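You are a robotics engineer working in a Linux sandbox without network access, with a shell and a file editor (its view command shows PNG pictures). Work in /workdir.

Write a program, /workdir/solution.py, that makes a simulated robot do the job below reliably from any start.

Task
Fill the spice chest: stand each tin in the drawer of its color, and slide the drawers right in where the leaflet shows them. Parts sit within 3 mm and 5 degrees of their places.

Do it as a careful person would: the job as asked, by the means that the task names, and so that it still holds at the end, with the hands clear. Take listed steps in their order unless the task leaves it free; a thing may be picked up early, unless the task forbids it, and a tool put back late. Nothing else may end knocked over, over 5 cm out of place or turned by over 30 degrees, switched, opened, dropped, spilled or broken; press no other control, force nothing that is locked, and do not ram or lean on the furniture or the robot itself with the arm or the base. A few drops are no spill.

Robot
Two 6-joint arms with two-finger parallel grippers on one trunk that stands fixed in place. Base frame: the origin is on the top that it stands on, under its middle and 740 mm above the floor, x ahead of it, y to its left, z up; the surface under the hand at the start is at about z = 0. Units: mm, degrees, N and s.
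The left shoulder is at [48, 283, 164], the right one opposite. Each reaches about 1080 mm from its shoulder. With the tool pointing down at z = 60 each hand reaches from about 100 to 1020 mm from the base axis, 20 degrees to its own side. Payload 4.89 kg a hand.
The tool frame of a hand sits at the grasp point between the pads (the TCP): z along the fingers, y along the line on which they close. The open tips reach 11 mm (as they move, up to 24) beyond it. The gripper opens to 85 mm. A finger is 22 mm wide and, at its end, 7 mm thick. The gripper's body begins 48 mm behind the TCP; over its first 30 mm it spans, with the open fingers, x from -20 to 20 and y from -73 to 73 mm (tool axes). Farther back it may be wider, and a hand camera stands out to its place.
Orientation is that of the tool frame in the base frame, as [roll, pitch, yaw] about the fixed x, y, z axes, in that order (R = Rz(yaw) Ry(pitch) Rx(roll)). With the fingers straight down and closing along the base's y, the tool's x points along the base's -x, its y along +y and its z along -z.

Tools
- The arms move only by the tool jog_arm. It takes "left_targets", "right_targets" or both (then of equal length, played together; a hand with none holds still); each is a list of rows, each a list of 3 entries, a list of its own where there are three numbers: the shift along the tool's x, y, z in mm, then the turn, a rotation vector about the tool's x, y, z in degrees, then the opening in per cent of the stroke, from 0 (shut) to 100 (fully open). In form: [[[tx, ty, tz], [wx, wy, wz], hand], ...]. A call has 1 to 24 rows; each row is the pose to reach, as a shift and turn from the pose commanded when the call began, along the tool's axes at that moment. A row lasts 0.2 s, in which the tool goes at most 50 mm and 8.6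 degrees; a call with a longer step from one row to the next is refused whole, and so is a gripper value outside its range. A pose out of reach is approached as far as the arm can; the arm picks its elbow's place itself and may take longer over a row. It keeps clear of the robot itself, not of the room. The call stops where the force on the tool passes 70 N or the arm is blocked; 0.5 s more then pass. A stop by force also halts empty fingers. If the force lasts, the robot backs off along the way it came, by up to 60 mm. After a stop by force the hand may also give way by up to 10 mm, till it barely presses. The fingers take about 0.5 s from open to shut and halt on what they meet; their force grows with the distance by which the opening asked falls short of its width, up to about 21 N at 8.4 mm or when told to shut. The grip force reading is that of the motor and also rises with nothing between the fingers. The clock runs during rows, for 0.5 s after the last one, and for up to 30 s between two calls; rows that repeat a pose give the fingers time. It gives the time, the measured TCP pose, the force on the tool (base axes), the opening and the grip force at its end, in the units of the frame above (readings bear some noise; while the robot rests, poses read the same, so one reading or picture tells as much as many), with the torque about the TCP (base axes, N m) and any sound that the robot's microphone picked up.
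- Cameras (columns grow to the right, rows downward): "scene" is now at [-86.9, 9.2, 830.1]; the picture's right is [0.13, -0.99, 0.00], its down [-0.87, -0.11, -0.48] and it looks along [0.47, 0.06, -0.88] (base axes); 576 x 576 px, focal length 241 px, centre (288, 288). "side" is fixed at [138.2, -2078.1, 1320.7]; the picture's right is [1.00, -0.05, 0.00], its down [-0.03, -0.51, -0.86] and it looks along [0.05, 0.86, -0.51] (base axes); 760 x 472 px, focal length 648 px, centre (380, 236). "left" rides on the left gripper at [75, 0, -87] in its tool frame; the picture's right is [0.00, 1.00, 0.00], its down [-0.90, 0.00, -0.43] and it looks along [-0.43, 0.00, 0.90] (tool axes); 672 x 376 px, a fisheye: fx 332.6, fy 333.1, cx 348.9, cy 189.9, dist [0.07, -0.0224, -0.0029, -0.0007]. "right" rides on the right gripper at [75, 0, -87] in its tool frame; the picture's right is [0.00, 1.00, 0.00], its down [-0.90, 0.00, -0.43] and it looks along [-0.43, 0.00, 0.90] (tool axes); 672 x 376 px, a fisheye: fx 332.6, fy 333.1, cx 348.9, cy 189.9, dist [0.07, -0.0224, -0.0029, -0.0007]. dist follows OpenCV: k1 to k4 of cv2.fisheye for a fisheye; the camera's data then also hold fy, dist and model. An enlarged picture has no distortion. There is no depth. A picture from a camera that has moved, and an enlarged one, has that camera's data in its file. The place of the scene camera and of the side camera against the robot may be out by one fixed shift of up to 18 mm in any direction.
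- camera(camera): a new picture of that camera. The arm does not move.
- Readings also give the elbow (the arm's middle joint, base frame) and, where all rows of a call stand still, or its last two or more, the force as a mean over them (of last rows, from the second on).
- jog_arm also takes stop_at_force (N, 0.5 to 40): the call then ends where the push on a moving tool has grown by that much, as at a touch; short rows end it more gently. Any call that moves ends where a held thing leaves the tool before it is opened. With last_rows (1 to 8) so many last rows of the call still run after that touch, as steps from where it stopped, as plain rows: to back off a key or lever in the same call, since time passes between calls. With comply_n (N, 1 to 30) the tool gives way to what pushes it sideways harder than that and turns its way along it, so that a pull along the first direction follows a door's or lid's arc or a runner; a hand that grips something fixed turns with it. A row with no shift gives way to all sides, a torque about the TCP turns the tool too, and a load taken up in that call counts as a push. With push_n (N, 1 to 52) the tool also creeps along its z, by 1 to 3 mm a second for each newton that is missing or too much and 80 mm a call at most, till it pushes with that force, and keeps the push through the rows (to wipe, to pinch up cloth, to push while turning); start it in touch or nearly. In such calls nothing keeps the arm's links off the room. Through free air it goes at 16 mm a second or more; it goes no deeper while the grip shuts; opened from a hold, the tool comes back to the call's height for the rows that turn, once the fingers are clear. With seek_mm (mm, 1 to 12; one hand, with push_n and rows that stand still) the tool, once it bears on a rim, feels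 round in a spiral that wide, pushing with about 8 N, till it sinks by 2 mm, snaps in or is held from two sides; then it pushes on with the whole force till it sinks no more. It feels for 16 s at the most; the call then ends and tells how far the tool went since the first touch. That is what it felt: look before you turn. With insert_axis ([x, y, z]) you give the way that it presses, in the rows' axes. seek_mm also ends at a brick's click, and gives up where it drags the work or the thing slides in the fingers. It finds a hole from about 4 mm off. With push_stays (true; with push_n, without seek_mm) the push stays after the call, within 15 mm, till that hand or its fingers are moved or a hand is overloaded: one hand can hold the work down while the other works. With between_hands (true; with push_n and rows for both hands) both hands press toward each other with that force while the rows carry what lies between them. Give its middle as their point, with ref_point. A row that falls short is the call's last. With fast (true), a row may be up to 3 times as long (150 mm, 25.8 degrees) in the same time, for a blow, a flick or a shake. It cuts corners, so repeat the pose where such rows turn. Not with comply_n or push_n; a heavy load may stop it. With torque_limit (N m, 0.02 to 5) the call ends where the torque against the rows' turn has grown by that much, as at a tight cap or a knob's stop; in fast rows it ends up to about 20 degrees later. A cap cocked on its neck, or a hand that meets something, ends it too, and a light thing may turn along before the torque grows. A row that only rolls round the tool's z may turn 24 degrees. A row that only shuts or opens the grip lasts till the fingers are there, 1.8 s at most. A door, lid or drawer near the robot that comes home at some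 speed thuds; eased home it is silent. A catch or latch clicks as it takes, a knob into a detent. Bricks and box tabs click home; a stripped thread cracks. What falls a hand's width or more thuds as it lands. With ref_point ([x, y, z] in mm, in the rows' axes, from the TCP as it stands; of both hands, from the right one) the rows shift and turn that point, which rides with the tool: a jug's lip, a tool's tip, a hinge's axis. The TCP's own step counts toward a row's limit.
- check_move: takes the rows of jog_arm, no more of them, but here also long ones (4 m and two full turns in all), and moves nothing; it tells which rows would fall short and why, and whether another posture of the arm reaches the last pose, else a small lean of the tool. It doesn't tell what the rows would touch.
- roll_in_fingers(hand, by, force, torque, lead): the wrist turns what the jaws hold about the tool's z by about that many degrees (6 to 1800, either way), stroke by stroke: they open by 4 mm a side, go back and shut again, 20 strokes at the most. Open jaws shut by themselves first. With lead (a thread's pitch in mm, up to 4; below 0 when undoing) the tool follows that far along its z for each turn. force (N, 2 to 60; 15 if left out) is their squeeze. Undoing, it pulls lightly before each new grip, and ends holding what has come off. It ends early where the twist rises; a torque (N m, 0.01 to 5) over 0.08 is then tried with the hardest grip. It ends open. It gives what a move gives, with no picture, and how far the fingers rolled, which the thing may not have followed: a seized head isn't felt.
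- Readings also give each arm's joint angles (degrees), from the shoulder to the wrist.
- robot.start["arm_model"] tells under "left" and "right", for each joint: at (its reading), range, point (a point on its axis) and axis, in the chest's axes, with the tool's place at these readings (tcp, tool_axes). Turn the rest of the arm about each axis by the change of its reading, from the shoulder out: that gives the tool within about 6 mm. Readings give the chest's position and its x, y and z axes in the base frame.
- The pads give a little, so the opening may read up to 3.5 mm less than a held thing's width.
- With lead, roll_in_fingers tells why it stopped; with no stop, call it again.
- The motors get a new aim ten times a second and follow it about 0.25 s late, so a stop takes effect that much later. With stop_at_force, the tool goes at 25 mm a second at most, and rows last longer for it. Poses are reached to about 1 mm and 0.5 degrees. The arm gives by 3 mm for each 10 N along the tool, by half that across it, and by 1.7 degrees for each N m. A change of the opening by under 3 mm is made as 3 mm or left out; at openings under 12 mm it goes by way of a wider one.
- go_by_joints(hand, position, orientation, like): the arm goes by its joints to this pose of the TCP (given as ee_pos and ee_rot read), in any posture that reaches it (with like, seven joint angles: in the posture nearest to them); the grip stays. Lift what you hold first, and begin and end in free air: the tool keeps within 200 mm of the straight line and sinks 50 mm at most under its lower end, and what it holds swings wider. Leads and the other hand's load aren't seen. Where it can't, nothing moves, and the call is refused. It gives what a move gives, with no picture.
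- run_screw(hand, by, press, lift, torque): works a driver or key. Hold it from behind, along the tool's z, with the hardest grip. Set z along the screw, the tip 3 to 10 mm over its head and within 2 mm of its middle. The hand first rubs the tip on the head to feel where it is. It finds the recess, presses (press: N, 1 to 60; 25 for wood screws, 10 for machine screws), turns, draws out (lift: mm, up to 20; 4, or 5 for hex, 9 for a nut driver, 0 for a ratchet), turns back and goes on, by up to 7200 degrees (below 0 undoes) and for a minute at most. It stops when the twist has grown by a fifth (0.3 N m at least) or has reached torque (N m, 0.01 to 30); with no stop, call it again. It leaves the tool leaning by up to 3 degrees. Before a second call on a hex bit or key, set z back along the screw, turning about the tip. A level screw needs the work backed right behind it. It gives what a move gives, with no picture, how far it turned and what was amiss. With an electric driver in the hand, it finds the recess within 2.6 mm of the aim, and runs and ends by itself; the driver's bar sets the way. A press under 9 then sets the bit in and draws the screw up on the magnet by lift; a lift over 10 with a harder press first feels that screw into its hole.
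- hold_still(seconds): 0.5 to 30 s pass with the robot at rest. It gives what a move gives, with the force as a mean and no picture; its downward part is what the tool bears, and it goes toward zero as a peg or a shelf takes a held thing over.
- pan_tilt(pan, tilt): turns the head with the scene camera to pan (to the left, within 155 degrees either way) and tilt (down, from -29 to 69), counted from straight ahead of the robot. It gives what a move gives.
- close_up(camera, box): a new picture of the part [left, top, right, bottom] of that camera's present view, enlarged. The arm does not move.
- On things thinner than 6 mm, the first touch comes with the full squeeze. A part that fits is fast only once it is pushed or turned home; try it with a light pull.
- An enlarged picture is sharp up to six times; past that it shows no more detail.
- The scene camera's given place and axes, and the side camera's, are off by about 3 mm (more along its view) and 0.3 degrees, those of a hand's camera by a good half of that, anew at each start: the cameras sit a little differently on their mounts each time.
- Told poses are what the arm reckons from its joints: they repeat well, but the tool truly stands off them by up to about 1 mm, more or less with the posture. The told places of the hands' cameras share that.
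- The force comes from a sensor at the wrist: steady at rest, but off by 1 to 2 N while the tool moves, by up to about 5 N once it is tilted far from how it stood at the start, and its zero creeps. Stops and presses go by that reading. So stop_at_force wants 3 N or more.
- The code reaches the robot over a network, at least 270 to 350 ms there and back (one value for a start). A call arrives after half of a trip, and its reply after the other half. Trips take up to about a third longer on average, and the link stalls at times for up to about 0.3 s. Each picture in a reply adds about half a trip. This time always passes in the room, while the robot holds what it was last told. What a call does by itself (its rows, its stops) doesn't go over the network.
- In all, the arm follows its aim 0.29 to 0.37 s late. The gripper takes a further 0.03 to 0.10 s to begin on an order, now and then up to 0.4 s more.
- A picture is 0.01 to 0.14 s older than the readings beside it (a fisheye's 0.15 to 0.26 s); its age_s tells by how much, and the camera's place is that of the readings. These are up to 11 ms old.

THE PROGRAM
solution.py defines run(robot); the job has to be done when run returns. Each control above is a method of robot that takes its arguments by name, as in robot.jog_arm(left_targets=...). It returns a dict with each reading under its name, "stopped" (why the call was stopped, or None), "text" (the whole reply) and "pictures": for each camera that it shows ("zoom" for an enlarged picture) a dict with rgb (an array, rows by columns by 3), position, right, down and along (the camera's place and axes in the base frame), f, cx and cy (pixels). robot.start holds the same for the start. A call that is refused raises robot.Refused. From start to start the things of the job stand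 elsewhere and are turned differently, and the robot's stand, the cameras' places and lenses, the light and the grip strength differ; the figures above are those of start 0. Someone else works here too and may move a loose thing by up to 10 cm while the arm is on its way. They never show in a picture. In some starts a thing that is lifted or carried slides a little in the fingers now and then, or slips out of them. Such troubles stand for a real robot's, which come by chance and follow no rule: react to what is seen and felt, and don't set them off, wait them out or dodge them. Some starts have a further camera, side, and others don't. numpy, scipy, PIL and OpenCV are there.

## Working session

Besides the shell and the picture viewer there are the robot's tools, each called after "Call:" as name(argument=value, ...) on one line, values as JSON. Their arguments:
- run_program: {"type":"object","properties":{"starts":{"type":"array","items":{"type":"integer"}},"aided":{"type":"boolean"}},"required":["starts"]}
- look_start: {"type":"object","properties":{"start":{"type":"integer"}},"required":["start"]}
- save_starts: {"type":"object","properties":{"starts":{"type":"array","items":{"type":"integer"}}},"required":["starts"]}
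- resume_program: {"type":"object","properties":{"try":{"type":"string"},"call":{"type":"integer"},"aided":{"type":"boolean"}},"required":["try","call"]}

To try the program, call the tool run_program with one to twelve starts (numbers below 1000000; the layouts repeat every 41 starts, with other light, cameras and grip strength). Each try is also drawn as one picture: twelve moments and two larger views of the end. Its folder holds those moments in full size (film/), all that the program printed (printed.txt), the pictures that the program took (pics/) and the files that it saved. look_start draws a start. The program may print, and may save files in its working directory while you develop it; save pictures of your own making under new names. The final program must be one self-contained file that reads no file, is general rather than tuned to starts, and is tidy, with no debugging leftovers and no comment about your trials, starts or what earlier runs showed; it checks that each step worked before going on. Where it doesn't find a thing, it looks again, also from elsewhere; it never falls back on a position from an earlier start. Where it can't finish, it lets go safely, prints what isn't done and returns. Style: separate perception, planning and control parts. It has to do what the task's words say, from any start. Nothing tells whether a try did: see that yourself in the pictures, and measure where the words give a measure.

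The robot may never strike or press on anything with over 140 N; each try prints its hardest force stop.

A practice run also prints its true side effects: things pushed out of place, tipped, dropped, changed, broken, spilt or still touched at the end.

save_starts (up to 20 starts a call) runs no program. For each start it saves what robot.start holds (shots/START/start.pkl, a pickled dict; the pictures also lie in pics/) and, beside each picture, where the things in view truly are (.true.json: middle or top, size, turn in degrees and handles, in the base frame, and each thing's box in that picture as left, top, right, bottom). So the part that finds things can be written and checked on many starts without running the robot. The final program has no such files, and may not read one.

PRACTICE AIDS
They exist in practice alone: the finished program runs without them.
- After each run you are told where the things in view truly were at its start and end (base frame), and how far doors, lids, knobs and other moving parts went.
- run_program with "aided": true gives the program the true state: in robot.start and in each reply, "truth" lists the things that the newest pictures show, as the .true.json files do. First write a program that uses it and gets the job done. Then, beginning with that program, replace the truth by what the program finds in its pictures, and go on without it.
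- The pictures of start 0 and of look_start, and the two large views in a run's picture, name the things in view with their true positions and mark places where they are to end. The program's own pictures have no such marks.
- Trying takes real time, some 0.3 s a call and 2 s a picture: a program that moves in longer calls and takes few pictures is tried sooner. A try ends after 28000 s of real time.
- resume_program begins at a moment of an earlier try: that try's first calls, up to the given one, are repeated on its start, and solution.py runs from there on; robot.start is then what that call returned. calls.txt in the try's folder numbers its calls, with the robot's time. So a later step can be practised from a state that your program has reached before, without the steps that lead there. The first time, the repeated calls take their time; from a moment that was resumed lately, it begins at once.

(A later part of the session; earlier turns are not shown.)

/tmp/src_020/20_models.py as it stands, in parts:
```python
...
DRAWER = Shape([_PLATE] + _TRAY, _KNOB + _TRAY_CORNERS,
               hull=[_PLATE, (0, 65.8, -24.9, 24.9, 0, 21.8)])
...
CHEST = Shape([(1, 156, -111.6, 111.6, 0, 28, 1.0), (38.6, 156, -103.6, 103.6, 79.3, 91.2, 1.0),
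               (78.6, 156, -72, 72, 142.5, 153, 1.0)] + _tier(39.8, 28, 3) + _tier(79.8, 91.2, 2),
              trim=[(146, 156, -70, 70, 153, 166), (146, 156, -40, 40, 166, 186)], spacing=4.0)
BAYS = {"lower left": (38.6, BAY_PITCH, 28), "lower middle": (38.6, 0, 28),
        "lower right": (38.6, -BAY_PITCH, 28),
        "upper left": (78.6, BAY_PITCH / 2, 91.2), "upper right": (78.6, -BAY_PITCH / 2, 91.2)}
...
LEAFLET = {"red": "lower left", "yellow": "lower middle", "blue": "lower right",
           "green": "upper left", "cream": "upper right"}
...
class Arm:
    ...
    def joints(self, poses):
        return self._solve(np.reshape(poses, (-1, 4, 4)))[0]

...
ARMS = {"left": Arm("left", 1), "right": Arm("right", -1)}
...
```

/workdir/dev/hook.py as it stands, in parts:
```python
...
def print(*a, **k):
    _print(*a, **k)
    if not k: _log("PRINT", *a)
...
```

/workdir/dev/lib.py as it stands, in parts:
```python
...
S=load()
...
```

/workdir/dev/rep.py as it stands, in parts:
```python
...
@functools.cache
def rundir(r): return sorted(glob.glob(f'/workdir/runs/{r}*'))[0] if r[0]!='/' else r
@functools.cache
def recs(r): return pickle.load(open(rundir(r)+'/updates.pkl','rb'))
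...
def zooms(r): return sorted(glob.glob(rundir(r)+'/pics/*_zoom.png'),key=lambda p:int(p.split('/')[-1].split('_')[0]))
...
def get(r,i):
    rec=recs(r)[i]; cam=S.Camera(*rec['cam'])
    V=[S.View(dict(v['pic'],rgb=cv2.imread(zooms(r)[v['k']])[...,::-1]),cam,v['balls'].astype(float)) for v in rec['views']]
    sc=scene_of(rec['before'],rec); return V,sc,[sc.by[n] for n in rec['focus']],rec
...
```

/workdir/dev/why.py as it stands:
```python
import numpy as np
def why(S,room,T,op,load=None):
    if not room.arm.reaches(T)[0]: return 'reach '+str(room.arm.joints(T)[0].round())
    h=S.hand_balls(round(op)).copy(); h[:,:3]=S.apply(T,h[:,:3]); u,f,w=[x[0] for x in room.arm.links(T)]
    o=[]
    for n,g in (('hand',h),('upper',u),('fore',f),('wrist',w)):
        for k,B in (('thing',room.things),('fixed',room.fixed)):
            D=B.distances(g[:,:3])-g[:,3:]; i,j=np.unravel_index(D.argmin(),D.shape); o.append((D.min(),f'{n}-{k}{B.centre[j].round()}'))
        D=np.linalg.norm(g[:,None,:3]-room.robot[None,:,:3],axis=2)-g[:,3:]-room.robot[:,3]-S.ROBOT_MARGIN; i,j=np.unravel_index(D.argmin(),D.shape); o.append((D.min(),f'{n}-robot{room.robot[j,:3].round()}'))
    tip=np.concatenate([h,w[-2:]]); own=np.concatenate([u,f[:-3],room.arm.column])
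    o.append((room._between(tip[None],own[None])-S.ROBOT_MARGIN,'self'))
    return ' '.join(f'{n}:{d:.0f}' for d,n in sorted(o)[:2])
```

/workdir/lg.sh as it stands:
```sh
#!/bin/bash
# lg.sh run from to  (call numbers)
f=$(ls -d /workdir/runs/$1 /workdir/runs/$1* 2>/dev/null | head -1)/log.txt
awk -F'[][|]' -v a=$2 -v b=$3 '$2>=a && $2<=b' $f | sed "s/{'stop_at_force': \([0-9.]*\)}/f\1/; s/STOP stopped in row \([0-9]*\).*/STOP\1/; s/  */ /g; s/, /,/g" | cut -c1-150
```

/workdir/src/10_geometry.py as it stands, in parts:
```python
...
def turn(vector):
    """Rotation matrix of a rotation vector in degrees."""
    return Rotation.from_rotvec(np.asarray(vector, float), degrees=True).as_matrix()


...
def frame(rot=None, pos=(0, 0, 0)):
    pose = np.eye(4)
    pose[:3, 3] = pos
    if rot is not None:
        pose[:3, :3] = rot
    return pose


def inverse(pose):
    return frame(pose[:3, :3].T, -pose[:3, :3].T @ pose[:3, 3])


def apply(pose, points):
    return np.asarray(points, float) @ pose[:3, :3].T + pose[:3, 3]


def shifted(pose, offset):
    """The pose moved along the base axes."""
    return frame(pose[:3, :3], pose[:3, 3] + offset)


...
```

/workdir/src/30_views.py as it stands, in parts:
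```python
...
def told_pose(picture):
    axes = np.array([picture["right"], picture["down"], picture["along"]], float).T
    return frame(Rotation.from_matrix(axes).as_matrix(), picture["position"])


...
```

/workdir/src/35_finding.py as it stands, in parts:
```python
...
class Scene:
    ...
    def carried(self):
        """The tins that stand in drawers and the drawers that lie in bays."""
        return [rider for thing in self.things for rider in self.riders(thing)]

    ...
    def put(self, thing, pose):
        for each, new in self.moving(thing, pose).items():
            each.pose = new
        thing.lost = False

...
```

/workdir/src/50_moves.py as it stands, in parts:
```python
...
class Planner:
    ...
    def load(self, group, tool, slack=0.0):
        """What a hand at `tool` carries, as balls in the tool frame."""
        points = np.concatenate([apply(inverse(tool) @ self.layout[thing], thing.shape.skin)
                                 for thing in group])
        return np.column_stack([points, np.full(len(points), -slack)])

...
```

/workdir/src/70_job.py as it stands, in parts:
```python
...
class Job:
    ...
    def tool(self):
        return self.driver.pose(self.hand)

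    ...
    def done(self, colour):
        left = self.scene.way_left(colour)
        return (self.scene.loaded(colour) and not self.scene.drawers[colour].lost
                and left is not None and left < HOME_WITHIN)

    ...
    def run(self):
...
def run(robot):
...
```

```bash
cd /workdir && grep -nE "MOVE|PRINT|LOST" runs/022_start6004/log.txt | cut -c1-130 | tail -22; ./lg.sh 022_start6004 340 360; grep -E "cream tin" runs/022_start6004/log.txt | cut -c1-140
```

```text
71:[50|124] MOVE red drawer left -> chest w49.8 c0 lean 0
104:[73|169] MOVE push red drawer left
115:[81|191] MOVE yellow drawer left -> [229.0, 140.0, 14.0] w49.8 c5 lean 0
137:[98|229] MOVE yellow tin left -> yellow drawer w38.0 c1 lean 0
161:[115|269] MOVE yellow tin left -> yellow drawer w38.0 c1 lean 0
185:[132|306] MOVE yellow drawer left -> chest w49.8 c0 lean 0
219:[156|354] MOVE push yellow drawer left
231:[165|375] MOVE blue drawer left -> [229.0, -220.0, 14.0] w6.8 c16 lean 45
254:[183|416] MOVE blue tin left -> blue drawer w38.0 c1 lean 0
279:[201|459] MOVE blue tin left -> blue drawer w38.0 c1 lean 0
303:[217|493] MOVE blue drawer left -> chest w49.8 c0 lean 0
314:[223|504] MOVE blue tin left -> blue drawer w38.0 c1 lean 0
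339:[240|539] MOVE blue drawer left -> chest w49.8 c0 lean 0
372:[263|583] MOVE push blue drawer left
384:[272|606] MOVE green drawer left -> [231.0, -102.0, 14.0] w49.8 c0 lean 0
406:[289|638] MOVE green tin left -> green drawer w38.0 c1 lean 0
430:[306|674] MOVE green drawer left -> chest w49.8 c0 lean 0
463:[329|721] MOVE push green drawer left
474:[337|741] MOVE cream drawer left -> [228.0, -1.0, 14.0] w49.8 c0 lean 0
496:[354|779] PRINT No way was found to go on with the cream drawer.
508:[357|792] PRINT No way was found to go on with the cream drawer.
520:[360|805] PRINT Not done: cream.
[340|749] LOOK #72 0.5s held=None
[340|749] cream drawer q0.80 [165.0,64.0,37.0] d [-1.3,0.4,-0.2] 0.3 err [-1.0,0.8,0.3] yaw -1.6 tilt 14.4/14
[341|751] jog l 2 [153.2,62.6,92.3] err [0.7,-0.5,0.6] 0.1 op 68.4 F [0.4,-0.3,-0.6] 
[342|756] jog l 17 [167.0,62.6,32.7] err [-0.3,-0.3,-0.8] 0.1 op 68.4 F [0.3,-0.2,-0.4] f6 
[343|758] jog l 2 [167.0,62.7,33.0] err [0.0,0.1,0.3] 0.1 op 50.0 F [0.4,-0.1,-0.1] 
[344|760] jog l 6 [167.0,63.5,109.9] err [-0.3,0.6,0.4] 0.3 op 50.0 F [0.5,-0.4,-0.7] 
[345|763] jog l 7 [251.5,-1.6,114.0] err [0.4,-0.8,0.2] 0.2 op 50.0 F [0.1,-0.1,-1.0] 
[346|763] LOOK #73 1.3s held=cream drawer
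[346|763] cream drawer q0.84 [250.0,-2.0,118.0] d [0.1,-0.2,-0.2] 0.1 err [-0.7,0.4,-0.5] yaw -0.2 tilt 0.1/0
[347|766] jog l 3 [250.9,-0.4,95.1] err [-0.1,0.3,0.0] 0.4 op 50.0 F [0.3,-0.3,-0.9] 
[348|769] jog l 11 [251.1,-0.7,50.2] err [0.1,-0.0,0.1] 0.1 op 50.0 F [0.0,0.1,-0.2] f6 
[349|769] LOOK #74 1.4s held=cream drawer
[349|769] cream drawer q0.86 [250.0,-1.0,54.0] d [0.0,0.0,-0.1] 0.0 err [-0.3,0.4,-0.6] yaw -0.2 tilt 0.0/0
[350|773] jog l 1 [251.1,-0.7,50.3] err [0.1,-0.0,0.2] 0.2 op 50.0 F [0.2,-0.1,-0.4] 
[351|775] jog l 9 [251.1,-0.8,37.9] err [0.1,-0.1,3.8] 0.3 op 50.0 F [-0.2,-0.2,-0.5] f4 STOP8
[352|777] jog l 2 [251.1,-0.8,37.9] err [0.0,0.0,0.0] 0.0 op 67.7 F [0.1,0.0,-0.7] 
[353|779] jog l 5 [250.6,-0.7,108.4] err [-0.6,0.1,0.5] 0.1 op 67.7 F [0.1,-0.1,-0.8] 
[354|779] LOOK #75 0.4s held=None
[354|779] cream drawer q0.84 [250.0,-1.0,42.0] d [-0.2,-0.5,0.0] 0.1 err [-0.3,-0.4,-0.7] yaw 0.2 tilt 0.0/0
[354|779] PRINT No way was found to go on with the cream drawer.
[355|790] jog l 2 [250.6,-0.6,108.3] err [0.0,0.1,-0.1] 0.1 op 85.1 F [0.2,0.0,-0.9] 
[356|792] jog l 5 [309.6,-0.9,204.0] err [-0.1,-0.2,0.0] 0.4 op 85.1 F [0.2,-0.2,-1.2] 
[357|792] LOOK #76 0.2s held=None
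[357|792] red drawer q0.78 [390.0,62.0,70.0] d [0.7,0.5,-0.0] 1.0 err [-1.1,0.3,-0.5] yaw 0.6 tilt 0.0/0
[357|792] yellow drawer q0.96 [389.0,-1.0,70.0] d [-0.1,0.1,-0.0] 0.3 err [-1.8,-0.4,-0.5] yaw -0.1 tilt 0.0/0
[357|792] blue drawer q0.91 [389.0,-64.0,71.0] d [0.0,0.4,-0.0] 0.1 err [-1.7,-0.5,-0.5] yaw 0.5 tilt 0.0/0
[357|792] green drawer q0.96 [429.0,30.0,134.0] d [-0.7,-0.4,-0.0] 0.3 err [-2.0,-1.0,-0.3] yaw -0.1 tilt 0.0/0
[357|792] red tin q1.00 [398.0,62.0,68.0] d [0.7,0.7,-0.0] 1.0 err [-0.6,-0.5,-0.0] yaw 0.6 tilt 0.0/0
[357|792] yellow tin q1.00 [400.0,-2.0,68.0] d [-0.1,-0.0,-0.0] 0.3 err [0.4,-1.4,-0.0] yaw -0.1 tilt 0.0/0
[357|792] blue tin q1.00 [399.0,-66.0,68.0] d [0.0,0.4,-0.0] 0.1 err [1.0,0.3,0.0] yaw 0.5 tilt 0.0/0
[357|792] green tin q1.00 [437.0,31.0,131.0] d [-0.7,-0.4,-0.0] 0.3 err [-1.9,-0.9,0.2] yaw 0.9 tilt 0.0/0
[357|792] PRINT No way was found to go on with the cream drawer.
[358|802] jog l 1 [309.4,-0.8,203.6] err [-0.3,-0.1,-0.4] 0.3 op 85.1 F [0.0,0.0,-1.0] 
[359|802] LOOK #77 0.2s held=None
[359|802] red drawer q0.79 [390.0,62.0,70.0] d [0.4,-0.3,0.0] 0.2 err [-0.7,-0.0,-0.5] yaw 0.3 tilt 0.0/0
[359|802] yellow drawer q0.97 [390.0,-1.0,70.0] d [0.7,-0.1,-0.0] 0.1 err [-1.2,-0.5,-0.5] yaw 0.0 tilt 0.0/0
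[359|802] blue drawer q0.92 [390.0,-65.0,71.0] d [0.6,-0.2,-0.0] 0.1 err [-1.1,-0.7,-0.5] yaw 0.3 tilt 0.0/0
[359|802] green drawer q0.95 [430.0,30.0,134.0] d [0.5,-0.2,-0.0] 0.1 err [-1.5,-1.1,-0.3] yaw -0.2 tilt 0.0/0
[359|802] red tin q1.00 [399.0,61.0,68.0] d [0.4,-0.3,0.0] 0.2 err [-0.2,-0.8,-0.0] yaw 0.3 tilt 0.0/0
[359|802] yellow tin q1.00 [401.0,-2.0,68.0] d [0.7,-0.0,0.0] 0.1 err [1.1,-1.4,-0.0] yaw 0.0 tilt 0.0/0
[359|802] blue tin q1.00 [400.0,-66.0,68.0] d [0.6,-0.3,0.0] 0.1 err [1.6,0.1,0.0] yaw 0.3 tilt 0.0/0
[359|802] green tin q1.00 [438.0,31.0,131.0] d [0.5,-0.2,-0.0] 0.1 err [-1.4,-1.1,0.2] yaw 0.8 tilt 0.0/0
[360|805] jog l 6 [249.9,-0.6,344.5] err [0.2,0.2,0.5] 0.2 op 85.1 F [0.6,-0.2,-1.1] 
[360|805] PRINT Not done: cream.
[11|20]       cream tin  q-1.00 [390.0, -180.0, 36.0]  err [1.0, -0.0, 0.0] yaw -0.4 tilt 0.0/0
[203|462]       cream tin  q0.65 [386.0, -181.0, 39.0] d [-6.8, -2.0, 2.8] 8.6 err [-3.3, -1.3, 2.8] yaw 4.8 tilt 8.3/0
[220|499]       cream tin  q0.61 [388.0, -180.0, 36.0] d [2.6, 1.4, -2.8] 10.0 err [-0.7, 0.1, -0.0] yaw -1.1 tilt 0.0/0
[240|539]       cream tin  q0.66 [505.0, -275.0, 50.0] d [116.7, -95.3, 14.1] 74.9 err [116.0, -95.2, 14.0] yaw 1.9 tilt 69.1/0
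```

```bash
cd /workdir && ./lg.sh 022_start6004 238 241 | grep -A6 LOOK; n=$(./lg.sh 022_start6004 240 240 | grep -o "LOOK #[0-9]*" | grep -o "[0-9]*"); echo $n; python3 dev/rep.py 022_start6004 ${n}n ${n}
```

```text
[240|539] LOOK #51 1.6s held=None
[240|539] blue drawer q0.96 [250.0,-221.0,42.0] d [-0.1,0.3,-0.0] 0.0 err [-0.6,0.1,-0.5] yaw -0.1 tilt 0.0/0
[240|539] blue tin q0.80 [259.0,-222.0,40.0] d [-1.0,-0.9,0.6] 0.2 err [-0.1,-0.2,-0.0] yaw -0.1 tilt 0.0/0
[240|539] cream tin q0.66 [505.0,-275.0,50.0] d [116.7,-95.3,14.1] 74.9 err [116.0,-95.2,14.0] yaw 1.9 tilt 69.1/0
[240|539] MOVE blue drawer left -> chest w49.8 c0 lean 0
[241|543] jog l 2 [256.1,-220.7,136.1] err [0.1,0.0,-0.2] 0.1 op 84.8 F [0.3,0.0,-0.9] 
51
```

View /tmp/o.png

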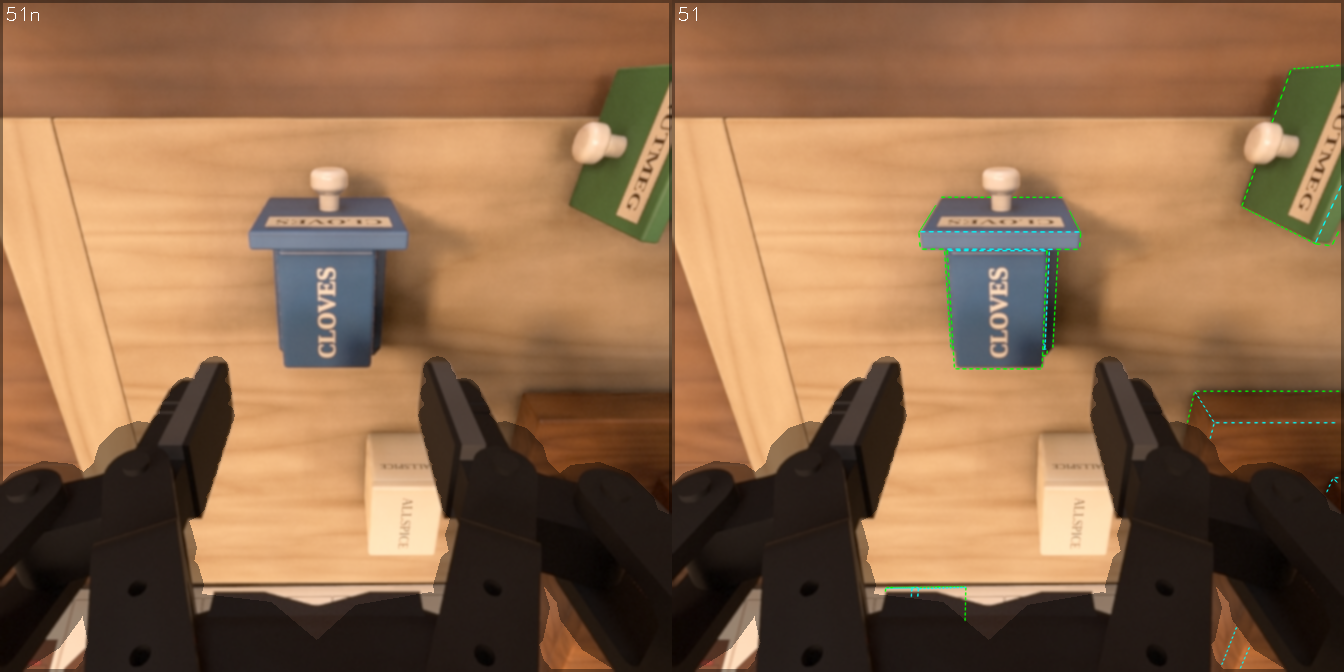

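```bash
cd /workdir && grep -E "MOVE|PRINT" runs/022_start6006/log.txt | head -5 | cut -c1-120; ./lg.sh 022_start6006 27 40; sed -n 33,60p runs/021_start6006/calls.txt | tr '\n' ';'; echo; n=$(grep -m1 PRINT runs/022_start6007/log.txt | grep -o "^\[[0-9]*" | tr -d '['); ./lg.sh 022_start6007 $((n-12)) $((n+2))
```

```text
[11|20] MOVE red drawer right -> [231.0, 171.0, 14.0] w49.8 c5 lean 15
[28|68] MOVE red tin right -> red drawer w38.0 c1 lean 15
[45|105] MOVE red drawer right -> chest w49.8 c0 lean 0
[68|149] MOVE push red drawer right
[76|171] MOVE yellow tin right -> yellow drawer w38.0 c1 lean 0
[27|68] jog r 5 [276.9,171.4,111.4] err [-0.3,0.0,0.7] 0.0 op 67.9 F [-0.5,0.1,-0.5] 
[28|68] LOOK #4 0.1s held=None
[28|68] red drawer q0.89 [253.0,171.0,43.0] d [0.3,0.1,-0.4] 0.2 err [0.6,-0.7,-0.5] yaw 0.1 tilt 0.0/0
[28|68] MOVE red tin right -> red drawer w38.0 c1 lean 15
[29|71] jog r 2 [277.0,171.3,111.0] err [0.1,-0.1,-0.4] 0.0 op 55.9 F [-0.6,-0.1,-0.5] 
[30|74] jog r 9 [334.2,416.4,127.3] err [1.3,-0.0,-0.6] 0.5 op 55.9 F [-0.6,-0.9,-0.2] 
[31|74] LOOK #5 1.0s held=None
[31|74] red tin q0.91 [348.0,432.0,36.0] d [-1.9,-1.6,-0.0] 0.1 err [0.3,0.3,-0.0] yaw 0.1 tilt 0.0/0
[32|76] jog r 2 [332.6,416.2,118.3] err [-0.2,-0.5,0.1] 0.3 op 55.9 F [-0.6,-0.6,-0.1] 
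[33|81] jog r 17 [343.4,428.2,59.9] err [-0.4,0.5,-0.3] 0.3 op 55.9 F [-0.8,-0.6,0.0] f6 
[34|82] jog r 2 [343.7,428.4,60.3] err [0.3,0.2,0.4] 0.4 op 37.9 F [-0.7,-1.3,0.2] 
[35|85] jog r 6 [343.9,427.7,136.1] err [0.1,-0.0,-0.1] 0.3 op 37.9 F [-0.7,-0.8,-1.5] 
[36|88] jog r 11 [289.9,171.1,164.0] err [-0.0,-0.3,-0.5] 0.4 op 37.9 F [-0.6,-0.1,-1.5] 
[37|88] LOOK #6 2.1s held=red tin
[37|88] red drawer q0.87 [253.0,172.0,43.0] d [0.2,0.3,0.0] 0.0 err [0.8,-0.5,-0.5] yaw 0.1 tilt 0.0/0
[37|88] red tin q0.93 [296.0,171.0,139.0] d [0.0,0.2,-0.1] 0.4 err [0.8,-0.5,-0.6] yaw 0.0 tilt 0.3/1
[38|92] jog r 4 [256.9,171.3,137.0] err [0.4,-0.1,-0.3] 0.3 op 37.9 F [-0.7,-0.9,-1.1] 
[39|96] jog r 11 [256.1,171.3,92.4] err [-0.4,-0.1,0.1] 0.5 op 37.9 F [-0.6,-0.6,-0.8] f6 
[40|96] LOOK #7 0.1s held=red tin
[40|96] red tin q0.91 [262.0,171.0,68.0] d [0.1,-0.2,-0.0] 0.2 err [0.2,-0.8,0.1] yaw 0.0 tilt 0.5/0
33 80.6 s jog_arm;34 82.8 s jog_arm;35 117.2 s jog_arm;36 118.9 s jog_arm;37 120.8 s jog_arm;38 122.6 s jog_arm;39 127.3 s jog_arm;40 127.6 s close_up;41 130.0 s jog_arm;42 134.4 s jog_arm;43 136.2 s jog_arm;44 138.3 s jog_arm;45 143.8 s jog_arm;46 144.1 s close_up;47 146.2 s jog_arm;48 149.4 s jog_arm;49 149.7 s close_up;50 151.2 s jog_arm;51 154.9 s jog_arm;52 156.5 s jog_arm;53 158.5 s jog_arm;54 158.8 s close_up;55 160.8 s jog_arm;56 163.2 s jog_arm;57 163.6 s close_up;58 165.6 s jog_arm;59 168.0 s jog_arm;60 168.3 s close_up;
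[222|487] jog r 9 [253.5,99.3,38.5] err [-0.0,-0.3,4.4] 0.4 op 49.9 F [0.1,-0.4,1.5] f4 STOP8
[223|488] jog r 2 [253.5,99.3,38.4] err [0.0,0.0,-0.1] 0.0 op 67.9 F [0.1,-0.3,0.7] 
[224|490] jog r 5 [253.0,99.9,108.5] err [-0.5,0.1,0.1] 0.0 op 67.9 F [0.3,0.0,-0.1] 
[225|490] LOOK #46 0.2s held=None
[225|490] green drawer q0.94 [251.0,99.0,43.0] d [-0.3,-0.1,-0.4] 0.4 err [-0.3,0.2,-0.5] yaw 0.1 tilt 0.0/0
[225|490] MOVE green tin right -> green drawer w38.0 c9 lean 15
[226|493] jog r 2 [253.0,99.9,108.3] err [0.0,0.0,-0.2] 0.0 op 55.9 F [0.4,-0.3,-0.3] 
[227|498] jog r 20 [216.6,410.4,128.3] err [-0.5,-0.4,0.4] 0.3 op 55.9 F [0.9,-0.8,-0.1] 
[228|498] LOOK #47 0.1s held=None
[228|498] green tin q0.92 [196.0,436.0,36.0] d [0.8,0.3,-0.0] 0.3 err [0.9,0.5,-0.0] yaw 0.2 tilt 0.0/0
[229|500] jog r 2 [215.9,413.5,118.1] err [-0.4,0.4,-0.1] 0.5 op 55.9 F [1.1,-0.4,0.1] 
[230|505] jog r 17 [206.4,425.0,60.5] err [0.3,0.2,0.2] 0.4 op 55.9 F [0.7,0.0,0.5] f6 
[231|506] jog r 2 [206.4,424.9,60.8] err [0.0,-0.1,0.3] 0.1 op 37.9 F [0.5,-0.2,0.4] 
[232|509] jog r 6 [206.1,424.7,135.9] err [0.0,-0.1,-0.4] 0.3 op 37.9 F [1.0,0.0,-1.2] 
[233|512] jog r 13 [242.2,98.5,165.8] err [0.1,-0.7,1.0] 0.3 op 37.9 F [0.4,0.4,-0.6] 
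[234|512] LOOK #48 0.6s held=green tin
[234|512] green drawer q0.82 [252.0,100.0,43.0] d [1.5,1.1,0.0] 0.1 err [1.1,1.3,-0.5] yaw -0.0 tilt 0.0/0
[234|512] green tin q0.93 [227.0,99.0,141.0] d [-0.8,0.0,0.2] 0.4 err [0.9,0.4,0.1] yaw 0.0 tilt 0.5/0
[234|512] PRINT Green tin: the green tin cannot go where it was meant to.
[234|512] MOVE green tin right -> [251.0,-0.0,14.0] w38.0 c0.0 lean 15
[235|516] jog r 6 [268.3,0.3,135.8] err [0.3,0.7,-0.7] 0.3 op 37.9 F [0.6,0.1,-0.9] 
[236|516] LOOK #49 0.2s held=green tin
[236|516] green tin q0.93 [252.0,1.0,111.0] d [-0.2,0.1,-0.0] 0.1 err [0.3,1.1,0.1] yaw -0.0 tilt 0.3/1
```

```bash
cd /workdir && cat dev/sim.py; cat dev/fake.py | head -60
```

```text
"offline run of the job: kinematic robot, perfect perception"
import sys,time; sys.path.insert(0,'/workdir/dev')
from lib import *
from fake import Fake
from why import why
def true_poses(n):
    T=truth_things(shot(n)[1]); o={}
    for k,(sh,p,t) in T.items():
        if t:
            c=S.apply(p,sh.middle)
            if t>80: R=p[:3,:3]@S.turn(90*S.X)
            else:
                b=T['board','board'][1]; d=c-b[:3,3]
                ax=-S.Y if 160-abs(d[0])<380-abs(d[1]) else -np.sign(d[1])*S.X
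                R=S.turn(t*ax)@p[:3,:3]
            p=S.frame(R,c-R@sh.middle)
            B=S.BOARD.boxes.at(T['board','board'][1]); p=S.shifted(p,10*S.Z)
            while min(B.distance(S.apply(p,sh.skin)).min(),S.apply(p,sh.skin)[:,2].min())>0: p=S.shifted(p,-.2*S.Z)
        o[k]=p
    return o
class SimJob(S.Job):
    def __init__(s,n,poses=None):
        s.fake=Fake(n); super().__init__(s.fake); s.T=poses or true_poses(n); s.log=[]; s.pics=0
        jog=s.fake.jog_arm; so=s.driver.set_opening; s.worst=99; s.want=0
        s.true_room=S.surroundings(s.T['chest','wood'][:3,3]*(1,1,0))
        def jog2(**k):
            r=jog(**k); r['stopped']=None
            for h in S.ARMS:
                if h+'_targets' in k and k[h+'_targets'][-1][2]==0: r[h+'_gripper_width']=s.want
            return r
        s.fake.jog_arm=jog2
    def view(s,box,masked=None):
        s.pics+=1; s.cameras[s.hand].board_tone=0
        return types.SimpleNamespace(tool=s.tool)
    def fetch(s,m):
        s.want=m.grasp.width; return super().fetch(m)
    def push_home(s,m,way):
        s.want=0; return super().push_home(m,way)
    def make(s,m):
        if isinstance(m,S.Push): s.log.append('P'+m.hand[0])
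        else:
            k={None:'stage',s.scene.chest:'ins'}.get(m.anchor,'seat')
            odd=m.grasp.cost>1 or S.lean(m.target@m.grasp.tool)>1
            s.log.append(f"{k}:{m.thing.colour[0]}{m.thing.name.split()[1][0]}{m.hand[0].upper()}"+(f"(w{m.grasp.width:.0f},c{m.grasp.cost:.0f},l{S.lean(m.target@m.grasp.tool):.0f})" if odd else ''))
        super().make(m)
    def go_all(s):
        sc=s.scene
        def update(views,focus=()):
            for th in sc.things:
                if th.pose is None: th.pose=s.T['board' if th is sc.board else 'chest' if th is sc.chest else th.name.split()[1],th.colour]
                th.lost=False
            sc.room_origin=s.T['board','board'][:3,3]*(1,1,0)
        sc.update=update; s.run()
if __name__=='__main__':
    S.MOVES_PER_COLOUR=9; S.OVERSHOOT=0; S.ROUNDS=1
    seen=set()
    def pr(*a):
        if (n,a) not in seen: seen.add((n,a)); print('  ',n,*a)
    S.print=pr
    for n in map(int,sys.argv[1:]):
        t0=time.time(); j=SimJob(n)
        try: j.go_all()
        except S.Trouble as e: print(n,'TROUBLE',e)
        print(n,'OK' if j.scene.chest.pose is not None and all(j.done(c) for c in S.LEAFLET) else 'FAIL',round(time.time()-t0),'s calls',j.fake.calls,'pics',j.pics,' '.join(x for x in j.log if x[0]!='P' and not(x[:3] in('ins','sea') and x[-1] in 'RL'))[:150],flush=True)
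import pickle,numpy as np
from scipy.spatial.transform import Rotation
class Fake:
    "kinematic stand-in that checks row limits"
    class Refused(Exception): pass
    def __init__(s,n):
        s.start=pickle.load(open(f'/workdir/shots/{n}/start.pkl','rb')); s.r=dict(s.start); s.calls=0; s.rows=0
    def jog_arm(s,**k):
        for h in('left','right'):
            rows=k.get(h+'_targets')
            if not rows: continue
            assert len(rows)<=24
            p=np.zeros(3);R=Rotation.identity()
            for t,w,o in rows:
                W=Rotation.from_rotvec(w,degrees=True)
                assert np.linalg.norm(np.array(t)-p)<=50 and np.degrees((R.inv()*W).magnitude())<=8.6,(t,p,np.degrees((R.inv()*W).magnitude()))
                p=np.array(t);R=W
            R0=Rotation.from_euler('xyz',s.r[h+'_ee_rot'],degrees=True)
            s.r=dict(s.r); s.r[h+'_ee_pos']=list(np.array(s.r[h+'_ee_pos'])+R0.apply(p)); s.r[h+'_ee_rot']=list((R0*R).as_euler('xyz',degrees=True)); s.r[h+'_gripper_width']=o*.85
            s.rows+=len(rows)
        s.calls+=1
        return s.r
    def close_up(s,**k): return {'pictures':{'zoom':{}}}
```

```bash
cd /workdir && cat > dev/simn.py <<'E'
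"offline job with measuring and moving noise: simn.py SEED layouts..."
import sys; sys.path.insert(0,'/workdir/dev')
from sim import *
from scipy.spatial.transform import Rotation
class Noisy(SimJob):
    def __init__(s,n,seed):
        super().__init__(n); s.rng=g=np.random.default_rng([n,seed]); jog=s.fake.jog_arm
        def jog3(**k):
            r=jog(**k)
            for h in S.ARMS:
                rows=k.get(h+'_targets')
                if rows and np.abs(rows[-1][0]).max()>8:
                    r[h+'_ee_pos']=list(np.array(r[h+'_ee_pos'])+g.normal(0,.45,3))
                    r[h+'_ee_rot']=list((Rotation.from_rotvec(g.normal(0,.15,3),degrees=True)*Rotation.from_euler('xyz',r[h+'_ee_rot'],degrees=True)).as_euler('xyz',degrees=True))
            return r
        s.fake.jog_arm=jog3
    def go_all(s):
        sc,g=s.scene,s.rng
        def jig(th,p,sd,sa):
            c=S.apply(p,th.shape.middle); R=S.turn(g.normal(0,sa)*S.Z)
            return S.frame(R,c+g.normal(0,sd,3)*(1,1,0)-R@c)@p
        def update(views,focus=()):
            for th in sc.things:
                true=s.T['board' if th is sc.board else 'chest' if th is sc.chest else th.name.split()[1],th.colour]
                if th.pose is None: th.pose=jig(th,true,.9,.4) if th in sc.parts else true
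                elif th in focus and th is sc.chest: sc.put(th,jig(th,true,.3,.05))
                elif th in focus and th is sc.held and th.shape is S.TIN: sc.put(th,S.shifted(th.pose,views[0].tool[:3,:3]@(g.normal(0,1,3)*(1,.1,1))))
                elif th in focus and th not in sc.carried(): sc.put(th,jig(th,th.pose,.6,.2))
                th.lost=False
            sc.room_origin=s.T['board','board'][:3,3]*(1,1,0)
        sc.update=update; s.run()
if __name__=='__main__':
    S.OVERSHOOT=0; S.ROUNDS=1; out=[]
    S.print=lambda *a: out.append(a[0])
    for seed in map(int,sys.argv[1].split(',')):
      for n in map(int,sys.argv[2:]):
        t0=time.time(); j=Noisy(n,seed); out.clear()
        try: j.go_all()
        except S.Trouble as e: out.append('TROUBLE '+str(e))
        ok=all(j.done(c) for c in S.LEAFLET)
        print(n,seed,'OK' if ok else 'FAIL',round(time.time()-t0),'s',j.fake.calls,*out,flush=True)
E
(timeout 570 python3 dev/simn.py 1 $(seq 0 40) > /tmp/s1.txt 2>&1) & (timeout 570 python3 dev/simn.py 2 $(seq 0 40) > /tmp/s2.txt 2>&1); wait; cat /tmp/s1.txt /tmp/s2.txt | wc -l; cat /tmp/s1.txt /tmp/s2.txt | awk 'NF>6' | cut -c1-220
```

```text
82
12 1 OK 8 s 266 Green tin: the green tin cannot go where it was meant to.
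```

```bash
cd /workdir && ls runs/021_start6006/pics | head -40 | tr '\n' ' '; cat > /tmp/w.py <<'E'
import sys,json; sys.path.insert(0,'/workdir/dev')
from rep import *
V,sc,f,rec=get('022_start6006',5); mount=rec['cam'][0]
for p in zooms('021_start6006')[4:12]:
    j=json.load(open(p[:-4]+'.json')); T=S.told_pose(j)@S.inverse(mount)
    print(p.split('/')[-1],T[:3,3],'z',T[:3,2],'x',T[:3,0],S.ARMS['right'].joints(T)[0])
print(V[0].tool[:3,3],V[0].tool[:3,2],V[0].tool[:3,0])
E
python3 /tmp/w.py
```

```text
000_left.json 000_left.png 000_right.json 000_right.png 000_scene.json 000_scene.png 000_side.json 000_side.png 005_zoom.json 005_zoom.png 007_zoom.json 007_zoom.png 010_zoom.json 010_zoom.png 013_zoom.json 013_zoom.png 017_zoom.json 017_zoom.png 026_zoom.json 026_zoom.png 030_zoom.json 030_zoom.png 036_zoom.json 036_zoom.png 040_zoom.json 040_zoom.png 053_zoom.json 053_zoom.png 061_zoom.json 061_zoom.png 064_zoom.json 064_zoom.png 070_zoom.json 070_zoom.png 074_zoom.json 074_zoom.png 077_zoom.json 077_zoom.png 084_zoom.json 084_zoom.png 017_zoom.png [139.36 -57.71  99.02] z [ 0.24  0.27 -0.93] x [-0.06  0.96  0.26] [ 59.17 -12.41 150.2  158.75  93.9  146.81]
026_zoom.png [258.72 171.41 119.42] z [-0.25  0.01 -0.97] x [-0.97 -0.    0.25] [ 54.21  25.57  91.62 108.67  77.9   53.21]
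030_zoom.png [259.04 172.07  54.88] z [-0.25 -0.   -0.97] x [-0.97  0.    0.25] [ 54.35  30.35  94.92 116.42  78.23  53.42]
036_zoom.png [276.33 170.72 111.13] z [-0.25  0.01 -0.97] x [-0.97  0.01  0.25] [ 52.88  26.86  90.94 109.04  78.07  52.39]
040_zoom.png [344.17 426.53 129.81] z [-0. -0. -1.] x [-0.71 -0.71  0.  ] [62.83 68.54 13.73 82.01 90.06 17.95]
053_zoom.png [ 380.84 -128.11  131.91] z [-0.  0. -1.] x [-0.73 -0.69 -0.  ] [ 24.21  -2.12 125.35 123.28  89.86 -19.11]
061_zoom.png [291.8  341.18 154.57] z [ 0. -0. -1.] x [-1.  0. -0.] [ 63.41  44.66  55.59 100.24  90.15  63.5 ]
064_zoom.png [255.75 340.1   92.79] z [ 0.02  0.   -1.  ] x [-1.    0.   -0.02] [ 66.11  45.15  64.27 110.19  91.22  66.19]
[333.71 416.16 127.71] [ 0.19  0.18 -0.97] [-0.68 -0.68 -0.26]
```

```bash
cd /workdir && cat > dev/seat2.py <<'E'
"tin centring: true offset along the tray after release, my estimate, and the true offset at the end"
import sys,re; sys.path.insert(0,'/workdir/dev')
from rep import *
rows=[]
for r in sys.argv[1:]:
  for d in sorted(glob.glob(f'/workdir/runs/{r}*')):
    R=recs(d)
    for c in S.LEAFLET:
        seq=[]
        for i,rec in enumerate(R):
            t,w=rec['truth'].get(c+' tin'),rec['truth'].get(c+' drawer')
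            if t and w and np.linalg.norm(np.subtract(t['centre'],w['centre']))<16:
                o=S.turn(-(w['yaw']+90)*S.Z)@np.subtract(t['centre'],w['centre'])
                D,T=rec['after'][c+' drawer'][0],rec['after'][c+' tin'][0]
                if D is None or T is None: continue
                e=(S.inverse(D@S.TIN_SEAT)@T)[0,3]
                tool=S.told_pose(rec['views'][0]['pic'])@S.inverse(rec['cam'][0])
                rel=S.inverse(D)@tool
                fresh=i>0 and R[i-1]['held']==c+' tin'
                seq.append((i,o[0]-9.5,e,fresh,rec['held']==c+' drawer',c+' tin' in rec['focus'],rel[0,0],rel[0,2]))
        rows.append((d,c,seq))
A=np.array([(s[1],s[2],s[6],s[7]) for d,c,q in rows for s in q if s[3]])
print('after release n',len(A),'true mean/std',A[:,0].mean(),A[:,0].std(),'est',A[:,1].mean(),A[:,1].std(),'est-true',(A[:,1]-A[:,0]).mean(),(A[:,1]-A[:,0]).std())
for name,m in (('cam on knob side',A[:,2]<-.5),('cam on far side',A[:,2]>.5),('across',abs(A[:,2])<=.5)):
    if m.any(): print(name,m.sum(),'true',A[m,0].mean().round(2),A[m,0].std().round(2),'est-true',(A[m,1]-A[m,0]).mean().round(2),(A[m,1]-A[m,0]).std().round(2))
B=np.array([(s[1],s[2]) for d,c,q in rows for s in q if s[5] and not s[3] and not s[4]])
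print('before pick n',len(B),B.mean(0),B.std(0),(B[:,1]-B[:,0]).std())
H=[]
for d,c,q in rows:
    f=[k for k,s in enumerate(q) if s[3]]
    if not f: continue
    q=q[f[-1]:]; a=[s[1] for s in q[:2] if not s[4]]; h=[s[1] for s in q if s[4]]
    lasth=max([k for k,s in enumerate(q) if s[4]],default=None)
    z=[s[1] for s in q[lasth+1:]] if lasth is not None else []
    H.append((np.mean(a),np.mean(h) if h else np.nan,z[0] if z else np.nan,z[-1] if len(z)>1 else np.nan))
H=np.array(H); print('final seat, held, in mouth, later',np.nanmean(H,0),np.nanstd(H,0),(~np.isnan(H)).sum(0))
E
python3 dev/seat2.py 017 020 022
```

```text
after release n 173 true mean/std -0.1768558928516368 0.9077027104875216 est -0.2808037217627753 0.9479063976286582 est-true -0.1039478289111385 0.8670932558705811
cam on knob side 113 true -0.42 0.86 est-true -0.19 0.85
cam on far side 60 true 0.29 0.8 est-true 0.05 0.88
before pick n 491 [-0.26  0.04] [0.93 1.29] 1.2186653414857151
final seat, held, in mouth, later [-0.07  0.    0.08 -0.69] [0.76 0.71 0.74 0.76] [144 144 144 144]
```

```bash
cd /workdir && cat > dev/seat3.py <<'E'
"sideways errors: tin in drawer, drawer in bay"
import sys,re; sys.path.insert(0,'/workdir/dev')
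from rep import *
A=[];B=[];C=[]
for r in sys.argv[1:]:
  for d in sorted(glob.glob(f'/workdir/runs/{r}*')):
    R=recs(d); ch=next((x['truth']['chest']['centre'] for x in R if 'chest' in x['truth']),None)
    if ch is None or d.endswith('017_start28'): continue
    for c in S.LEAFLET:
        by=ch[1]+S.BAYS[S.LEAFLET[c]][1]; seq=[]
        for i,rec in enumerate(R):
            t,w=rec['truth'].get(c+' tin'),rec['truth'].get(c+' drawer')
            D,T=rec['after'][c+' drawer'][0],rec['after'][c+' tin'][0]
            if not(t and w) or D is None or T is None or np.linalg.norm(np.subtract(t['centre'],w['centre']))>16: continue
            o=S.turn(-(w['yaw']+90)*S.Z)@np.subtract(t['centre'],w['centre'])
            tool=S.told_pose(rec['views'][0]['pic'])@S.inverse(rec['cam'][0]); rel=S.inverse(D)@tool
            if R[i-1]['held']==c+' tin': A.append((o[1],(S.inverse(D@S.TIN_SEAT)@T)[1,3],rel[0,0],o[0]-9.5))
            if abs(w['centre'][1]-by)<4 and abs(w['centre'][0]-ch[0])<110 and w['centre'][2]>60:
                che=S.apply(rec['after']['chest'][0],S.CHEST.middle)-ch
                seq.append((rec['held']==c+' drawer',w['centre'][1]-by,S.apply(D,S.DRAWER.middle)[1]-w['centre'][1],che[1],o[1],t['centre'][1]-by,w['yaw']+90))
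        h=[s for s in seq if s[0]]; k=max([k for k,s in enumerate(seq) if s[0]],default=-1); z=seq[k+1:]
        if h and len(z)>1: B.append((h[-1][1],h[-1][2],h[-1][3],z[0][1],z[0][6],z[-1][1],h[-1][4],z[0][4],z[-1][4],z[-1][5]))
A=np.array(A);B=np.array(B)
for name,m in (('knob side',A[:,2]<-.5),('far side',A[:,2]>.5)):
    print(name,m.sum(),'tin y true',A[m,0].mean().round(2),A[m,0].std().round(2),'est',A[m,1].mean().round(2),A[m,1].std().round(2),'diff sd',(A[m,1]-A[m,0]).std().round(2))
print('held y, held est err, chest err, mouth y, mouth yaw, end y | tin-drawer y held, mouth, end | tin world'); print(B.mean(0)); print(B.std(0),len(B))
E
python3 dev/seat3.py 017 020 022; ./lg.sh 022_start6010 38 62 | cut -c1-130
```

```text
knob side 113 tin y true -0.09 0.72 est -0.03 0.75 diff sd 0.56
far side 60 tin y true -0.11 0.9 est -0.07 0.66 diff sd 0.47
held y, held est err, chest err, mouth y, mouth yaw, end y | tin-drawer y held, mouth, end | tin world
[ 0.11  0.01  0.09  0.11  0.   -0.74 -0.16 -0.12 -0.08 -0.82]
[0.7  0.45 0.47 0.64 0.26 0.48 0.86 0.86 0.76 0.8 ] 144
[38|87] jog r 4 [248.4,-92.3,138.6] err [0.4,0.0,0.2] 0.5 op 37.8 F [-0.1,0.3,-0.4] 
[39|90] jog r 11 [247.7,-92.4,93.3] err [-0.3,-0.1,-0.1] 0.3 op 37.8 F [0.1,-0.1,-0.1] f6 
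[40|90] LOOK #7 0.1s held=red tin
[40|90] red tin q0.90 [248.0,-93.0,68.0] d [0.1,-0.1,-0.2] 0.1 err [0.5,-0.1,-0.3] yaw -0.0 tilt 0.0/1
[41|92] jog r 1 [247.7,-92.4,93.3] err [-0.2,-0.2,-0.2] 0.3 op 37.8 F [0.3,-0.2,0.1] 
[42|96] jog r 15 [248.8,-91.9,65.5] err [0.9,0.3,3.8] 0.3 op 37.8 F [-0.1,0.1,1.2] f4 STOP15
[43|97] jog r 2 [248.8,-91.9,65.4] err [0.0,0.0,-0.1] 0.1 op 56.2 F [-0.1,-0.2,0.4] 
[44|99] jog r 5 [247.1,-91.6,134.7] err [-1.2,-0.0,-0.7] 0.3 op 56.2 F [-0.1,0.6,-0.2] 
[45|99] LOOK #8 0.2s held=None
[45|99] red drawer q0.90 [240.0,-88.0,42.0] d [-0.1,0.1,0.0] 0.0 err [-0.8,0.2,-0.5] yaw -0.3 tilt 0.0/0
[45|99] red tin q0.73 [250.0,-93.0,40.0] d [0.1,-0.1,0.2] 0.3 err [-0.5,0.4,-0.0] yaw 0.7 tilt 0.0/0
[45|99] MOVE red drawer right -> chest w49.8 c0 lean 0
[46|102] jog r 2 [247.0,-91.5,135.8] err [-0.1,0.1,1.1] 0.0 op 84.6 F [-0.1,0.1,0.1] 
[47|104] jog r 9 [345.1,162.4,156.5] err [1.0,-0.6,-0.5] 0.3 op 84.6 F [0.1,0.0,0.3] 
[48|104] LOOK #9 0.2s held=None
[48|104] chest q0.82 [409.0,101.0,107.0] d [-0.2,0.9,0.0] 0.2 err [-0.2,0.5,0.0] yaw -0.1 tilt 0.0/0
[49|106] jog r 2 [345.1,162.4,156.6] err [0.0,0.0,0.1] 0.2 op 67.9 F [0.3,0.0,0.3] 
[50|109] jog r 9 [242.5,-89.1,108.2] err [0.9,-0.5,-0.0] 0.3 op 67.9 F [-0.2,0.2,0.1] 
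[51|109] LOOK #10 0.2s held=None
[51|109] red drawer q0.97 [240.0,-88.0,42.0] d [0.1,0.1,-0.0] 0.1 err [-0.7,0.2,-0.5] yaw -0.3 tilt 0.0/0
[51|109] red tin q0.85 [250.0,-93.0,40.0] d [0.3,0.0,-0.0] 0.1 err [-0.2,0.5,-0.0] yaw 0.7 tilt 0.0/0
[52|111] jog r 2 [241.9,-88.3,98.0] err [0.2,0.3,-0.2] 0.2 op 67.9 F [0.0,0.2,0.5] 
[53|116] jog r 17 [241.2,-88.5,38.0] err [-0.5,0.1,-0.2] 0.3 op 67.9 F [0.0,0.2,0.7] f6 
[54|118] jog r 2 [241.3,-88.4,39.1] err [0.1,0.1,1.1] 0.0 op 49.9 F [0.0,0.2,0.3] 
[55|120] jog r 6 [241.6,-88.9,113.7] err [-0.1,-0.3,-0.5] 0.3 op 49.9 F [0.0,0.4,-1.2] 
[56|123] jog r 11 [318.3,164.5,137.9] err [-0.5,0.3,0.8] 0.4 op 49.9 F [0.0,-0.1,-0.8] 
[57|123] LOOK #11 0.2s held=red drawer
[57|123] chest q0.87 [410.0,100.0,107.0] d [0.7,-0.9,0.0] 0.3 err [0.5,-0.4,0.0] yaw 0.2 tilt 0.0/0
[57|123] red drawer q0.95 [317.0,164.0,141.0] d [-0.1,-0.1,0.1] 0.1 err [-1.1,-0.1,0.4] yaw -0.0 tilt 0.4/1
[58|126] jog r 3 [319.8,162.2,118.4] err [0.5,-0.7,0.4] 0.3 op 49.9 F [-0.1,-0.2,-0.7] 
[59|129] jog r 11 [319.7,162.9,73.2] err [0.4,-0.0,0.2] 0.4 op 49.9 F [-0.1,-0.2,-0.6] f6 
[60|129] LOOK #12 0.1s held=red drawer
[60|129] red drawer q0.96 [318.0,163.0,77.0] d [0.1,-0.0,-0.0] 0.0 err [-0.9,1.0,-0.2] yaw -0.0 tilt 0.3/0
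[61|130] jog r 1 [319.6,162.9,72.7] err [0.3,-0.0,-0.3] 0.4 op 49.9 F [-0.1,-0.3,-0.4] 
[62|132] jog r 6 [318.9,163.0,66.7] err [-0.4,0.1,3.7] 0.3 op 49.9 F [0.4,0.4,0.8] f4 STOP6
```

```bash
cd /workdir && cat > dev/seat4.py <<'E'
"worst tins: history of true(est) offsets in the tray"
import sys,re; sys.path.insert(0,'/workdir/dev')
from rep import *
lim=float(sys.argv[1]); n=0; N=[]
for r in sys.argv[2:]:
  for d in sorted(glob.glob(f'/workdir/runs/{r}*')):
    R=recs(d)
    for c in S.LEAFLET:
        seq=[]
        for i,rec in enumerate(R):
            t,w=rec['truth'].get(c+' tin'),rec['truth'].get(c+' drawer')
            D,T=rec['after'][c+' drawer'][0],rec['after'][c+' tin'][0]
            if not(t and w) or D is None or T is None or np.linalg.norm(np.subtract(t['centre'],w['centre']))>16: continue
            o=S.turn(-(w['yaw']+90)*S.Z)@np.subtract(t['centre'],w['centre'])-(9.5,0,0)
            k='S' if R[i-1]['held']==c+' tin' else 'h' if rec['held']==c+' drawer' else 'f' if c+' tin' in rec['focus'] else '-'
            seq.append((i,k,o[:2],(S.inverse(D@S.TIN_SEAT)@T)[:2,3]))
        if not seq: continue
        N.append(sum(s[1]=='S' for s in seq))
        if np.linalg.norm(seq[-1][2])>lim:
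            k=next(j for j,s in enumerate(seq) if s[1]=='h')
            print(d.split('/')[-1],c,' '.join(f"#{i}{q}:{o[0]:.1f},{o[1]:.1f}({e[0]:.1f},{e[1]:.1f})" for i,q,o,e in seq[:k] if q!='-'),'end',seq[-1][2])
print('seatings per tin',np.bincount(N))
E
python3 dev/seat4.py 2.3 017 020 022
```

```text
017_start16 red #4S:-0.4,-1.2(-0.1,-0.0) #6f:-0.4,-1.2(-0.9,-1.5) end [-1.5 -2. ]
017_start16 blue #28S:-2.3,-0.7(-1.8,1.5) #29f:-2.3,-0.7(-2.4,1.5) #32S:-1.4,-0.2(-2.3,1.5) #33f:-1.4,-0.2(-1.8,1.5) #36S:-1.9,-1.7(-1.0,-1.2) #38f:-1.9,-1.7(-1.8,-0.9) end [-2.5  0. ]
017_start24 red #8S:-1.9,0.9(-1.3,0.7) #10f:-1.9,0.9(-1.1,0.9) end [-2.5  0. ]
020_start28 red #8S:-1.3,0.6(-1.8,0.7) #9f:-1.3,0.6(-1.6,0.7) #12S:-1.3,0.6(-1.6,1.4) #14f:-1.3,0.6(-1.6,1.5) end [-2.5  1. ]
020_start36 red #4S:-0.5,-1.0(-1.0,-0.5) #6f:-0.5,-1.0(-1.2,-0.2) end [-2.5 -1. ]
020_start39 blue #42S:-1.5,1.0(0.6,0.6) #44f:-1.5,1.0(-1.5,0.5) #47f:2.5,0.8(1.9,0.1) #48f:2.5,0.8(2.9,0.3) #51S:-1.5,-0.1(-1.6,-1.1) #53f:-1.5,-0.1(-1.6,-0.0) end [-2.5  0. ]
022_start6000 yellow #22S:-1.5,-0.5(-2.1,-0.3) #23f:-1.5,-0.5(-2.0,-0.4) #26S:-1.5,-0.5(-1.8,-0.3) #28f:-1.5,-0.5(-2.2,0.2) end [-2.5  0. ]
022_start6004 blue #41S:-1.5,0.0(-2.4,-0.4) #42f:-1.5,0.0(-1.8,-0.4) #45S:-1.5,-1.0(-1.4,-1.5) #47f:-1.5,-1.0(-2.4,-1.1) #48f:-1.5,-1.0(-2.1,-1.5) #51S:-1.5,-1.0(-1.1,-1.2) #53f:-1.5,-1.0(-1.8,-1.2) end [-2.5 -2. ]
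seatings per tin [  0 122  17   4   0   1]
```

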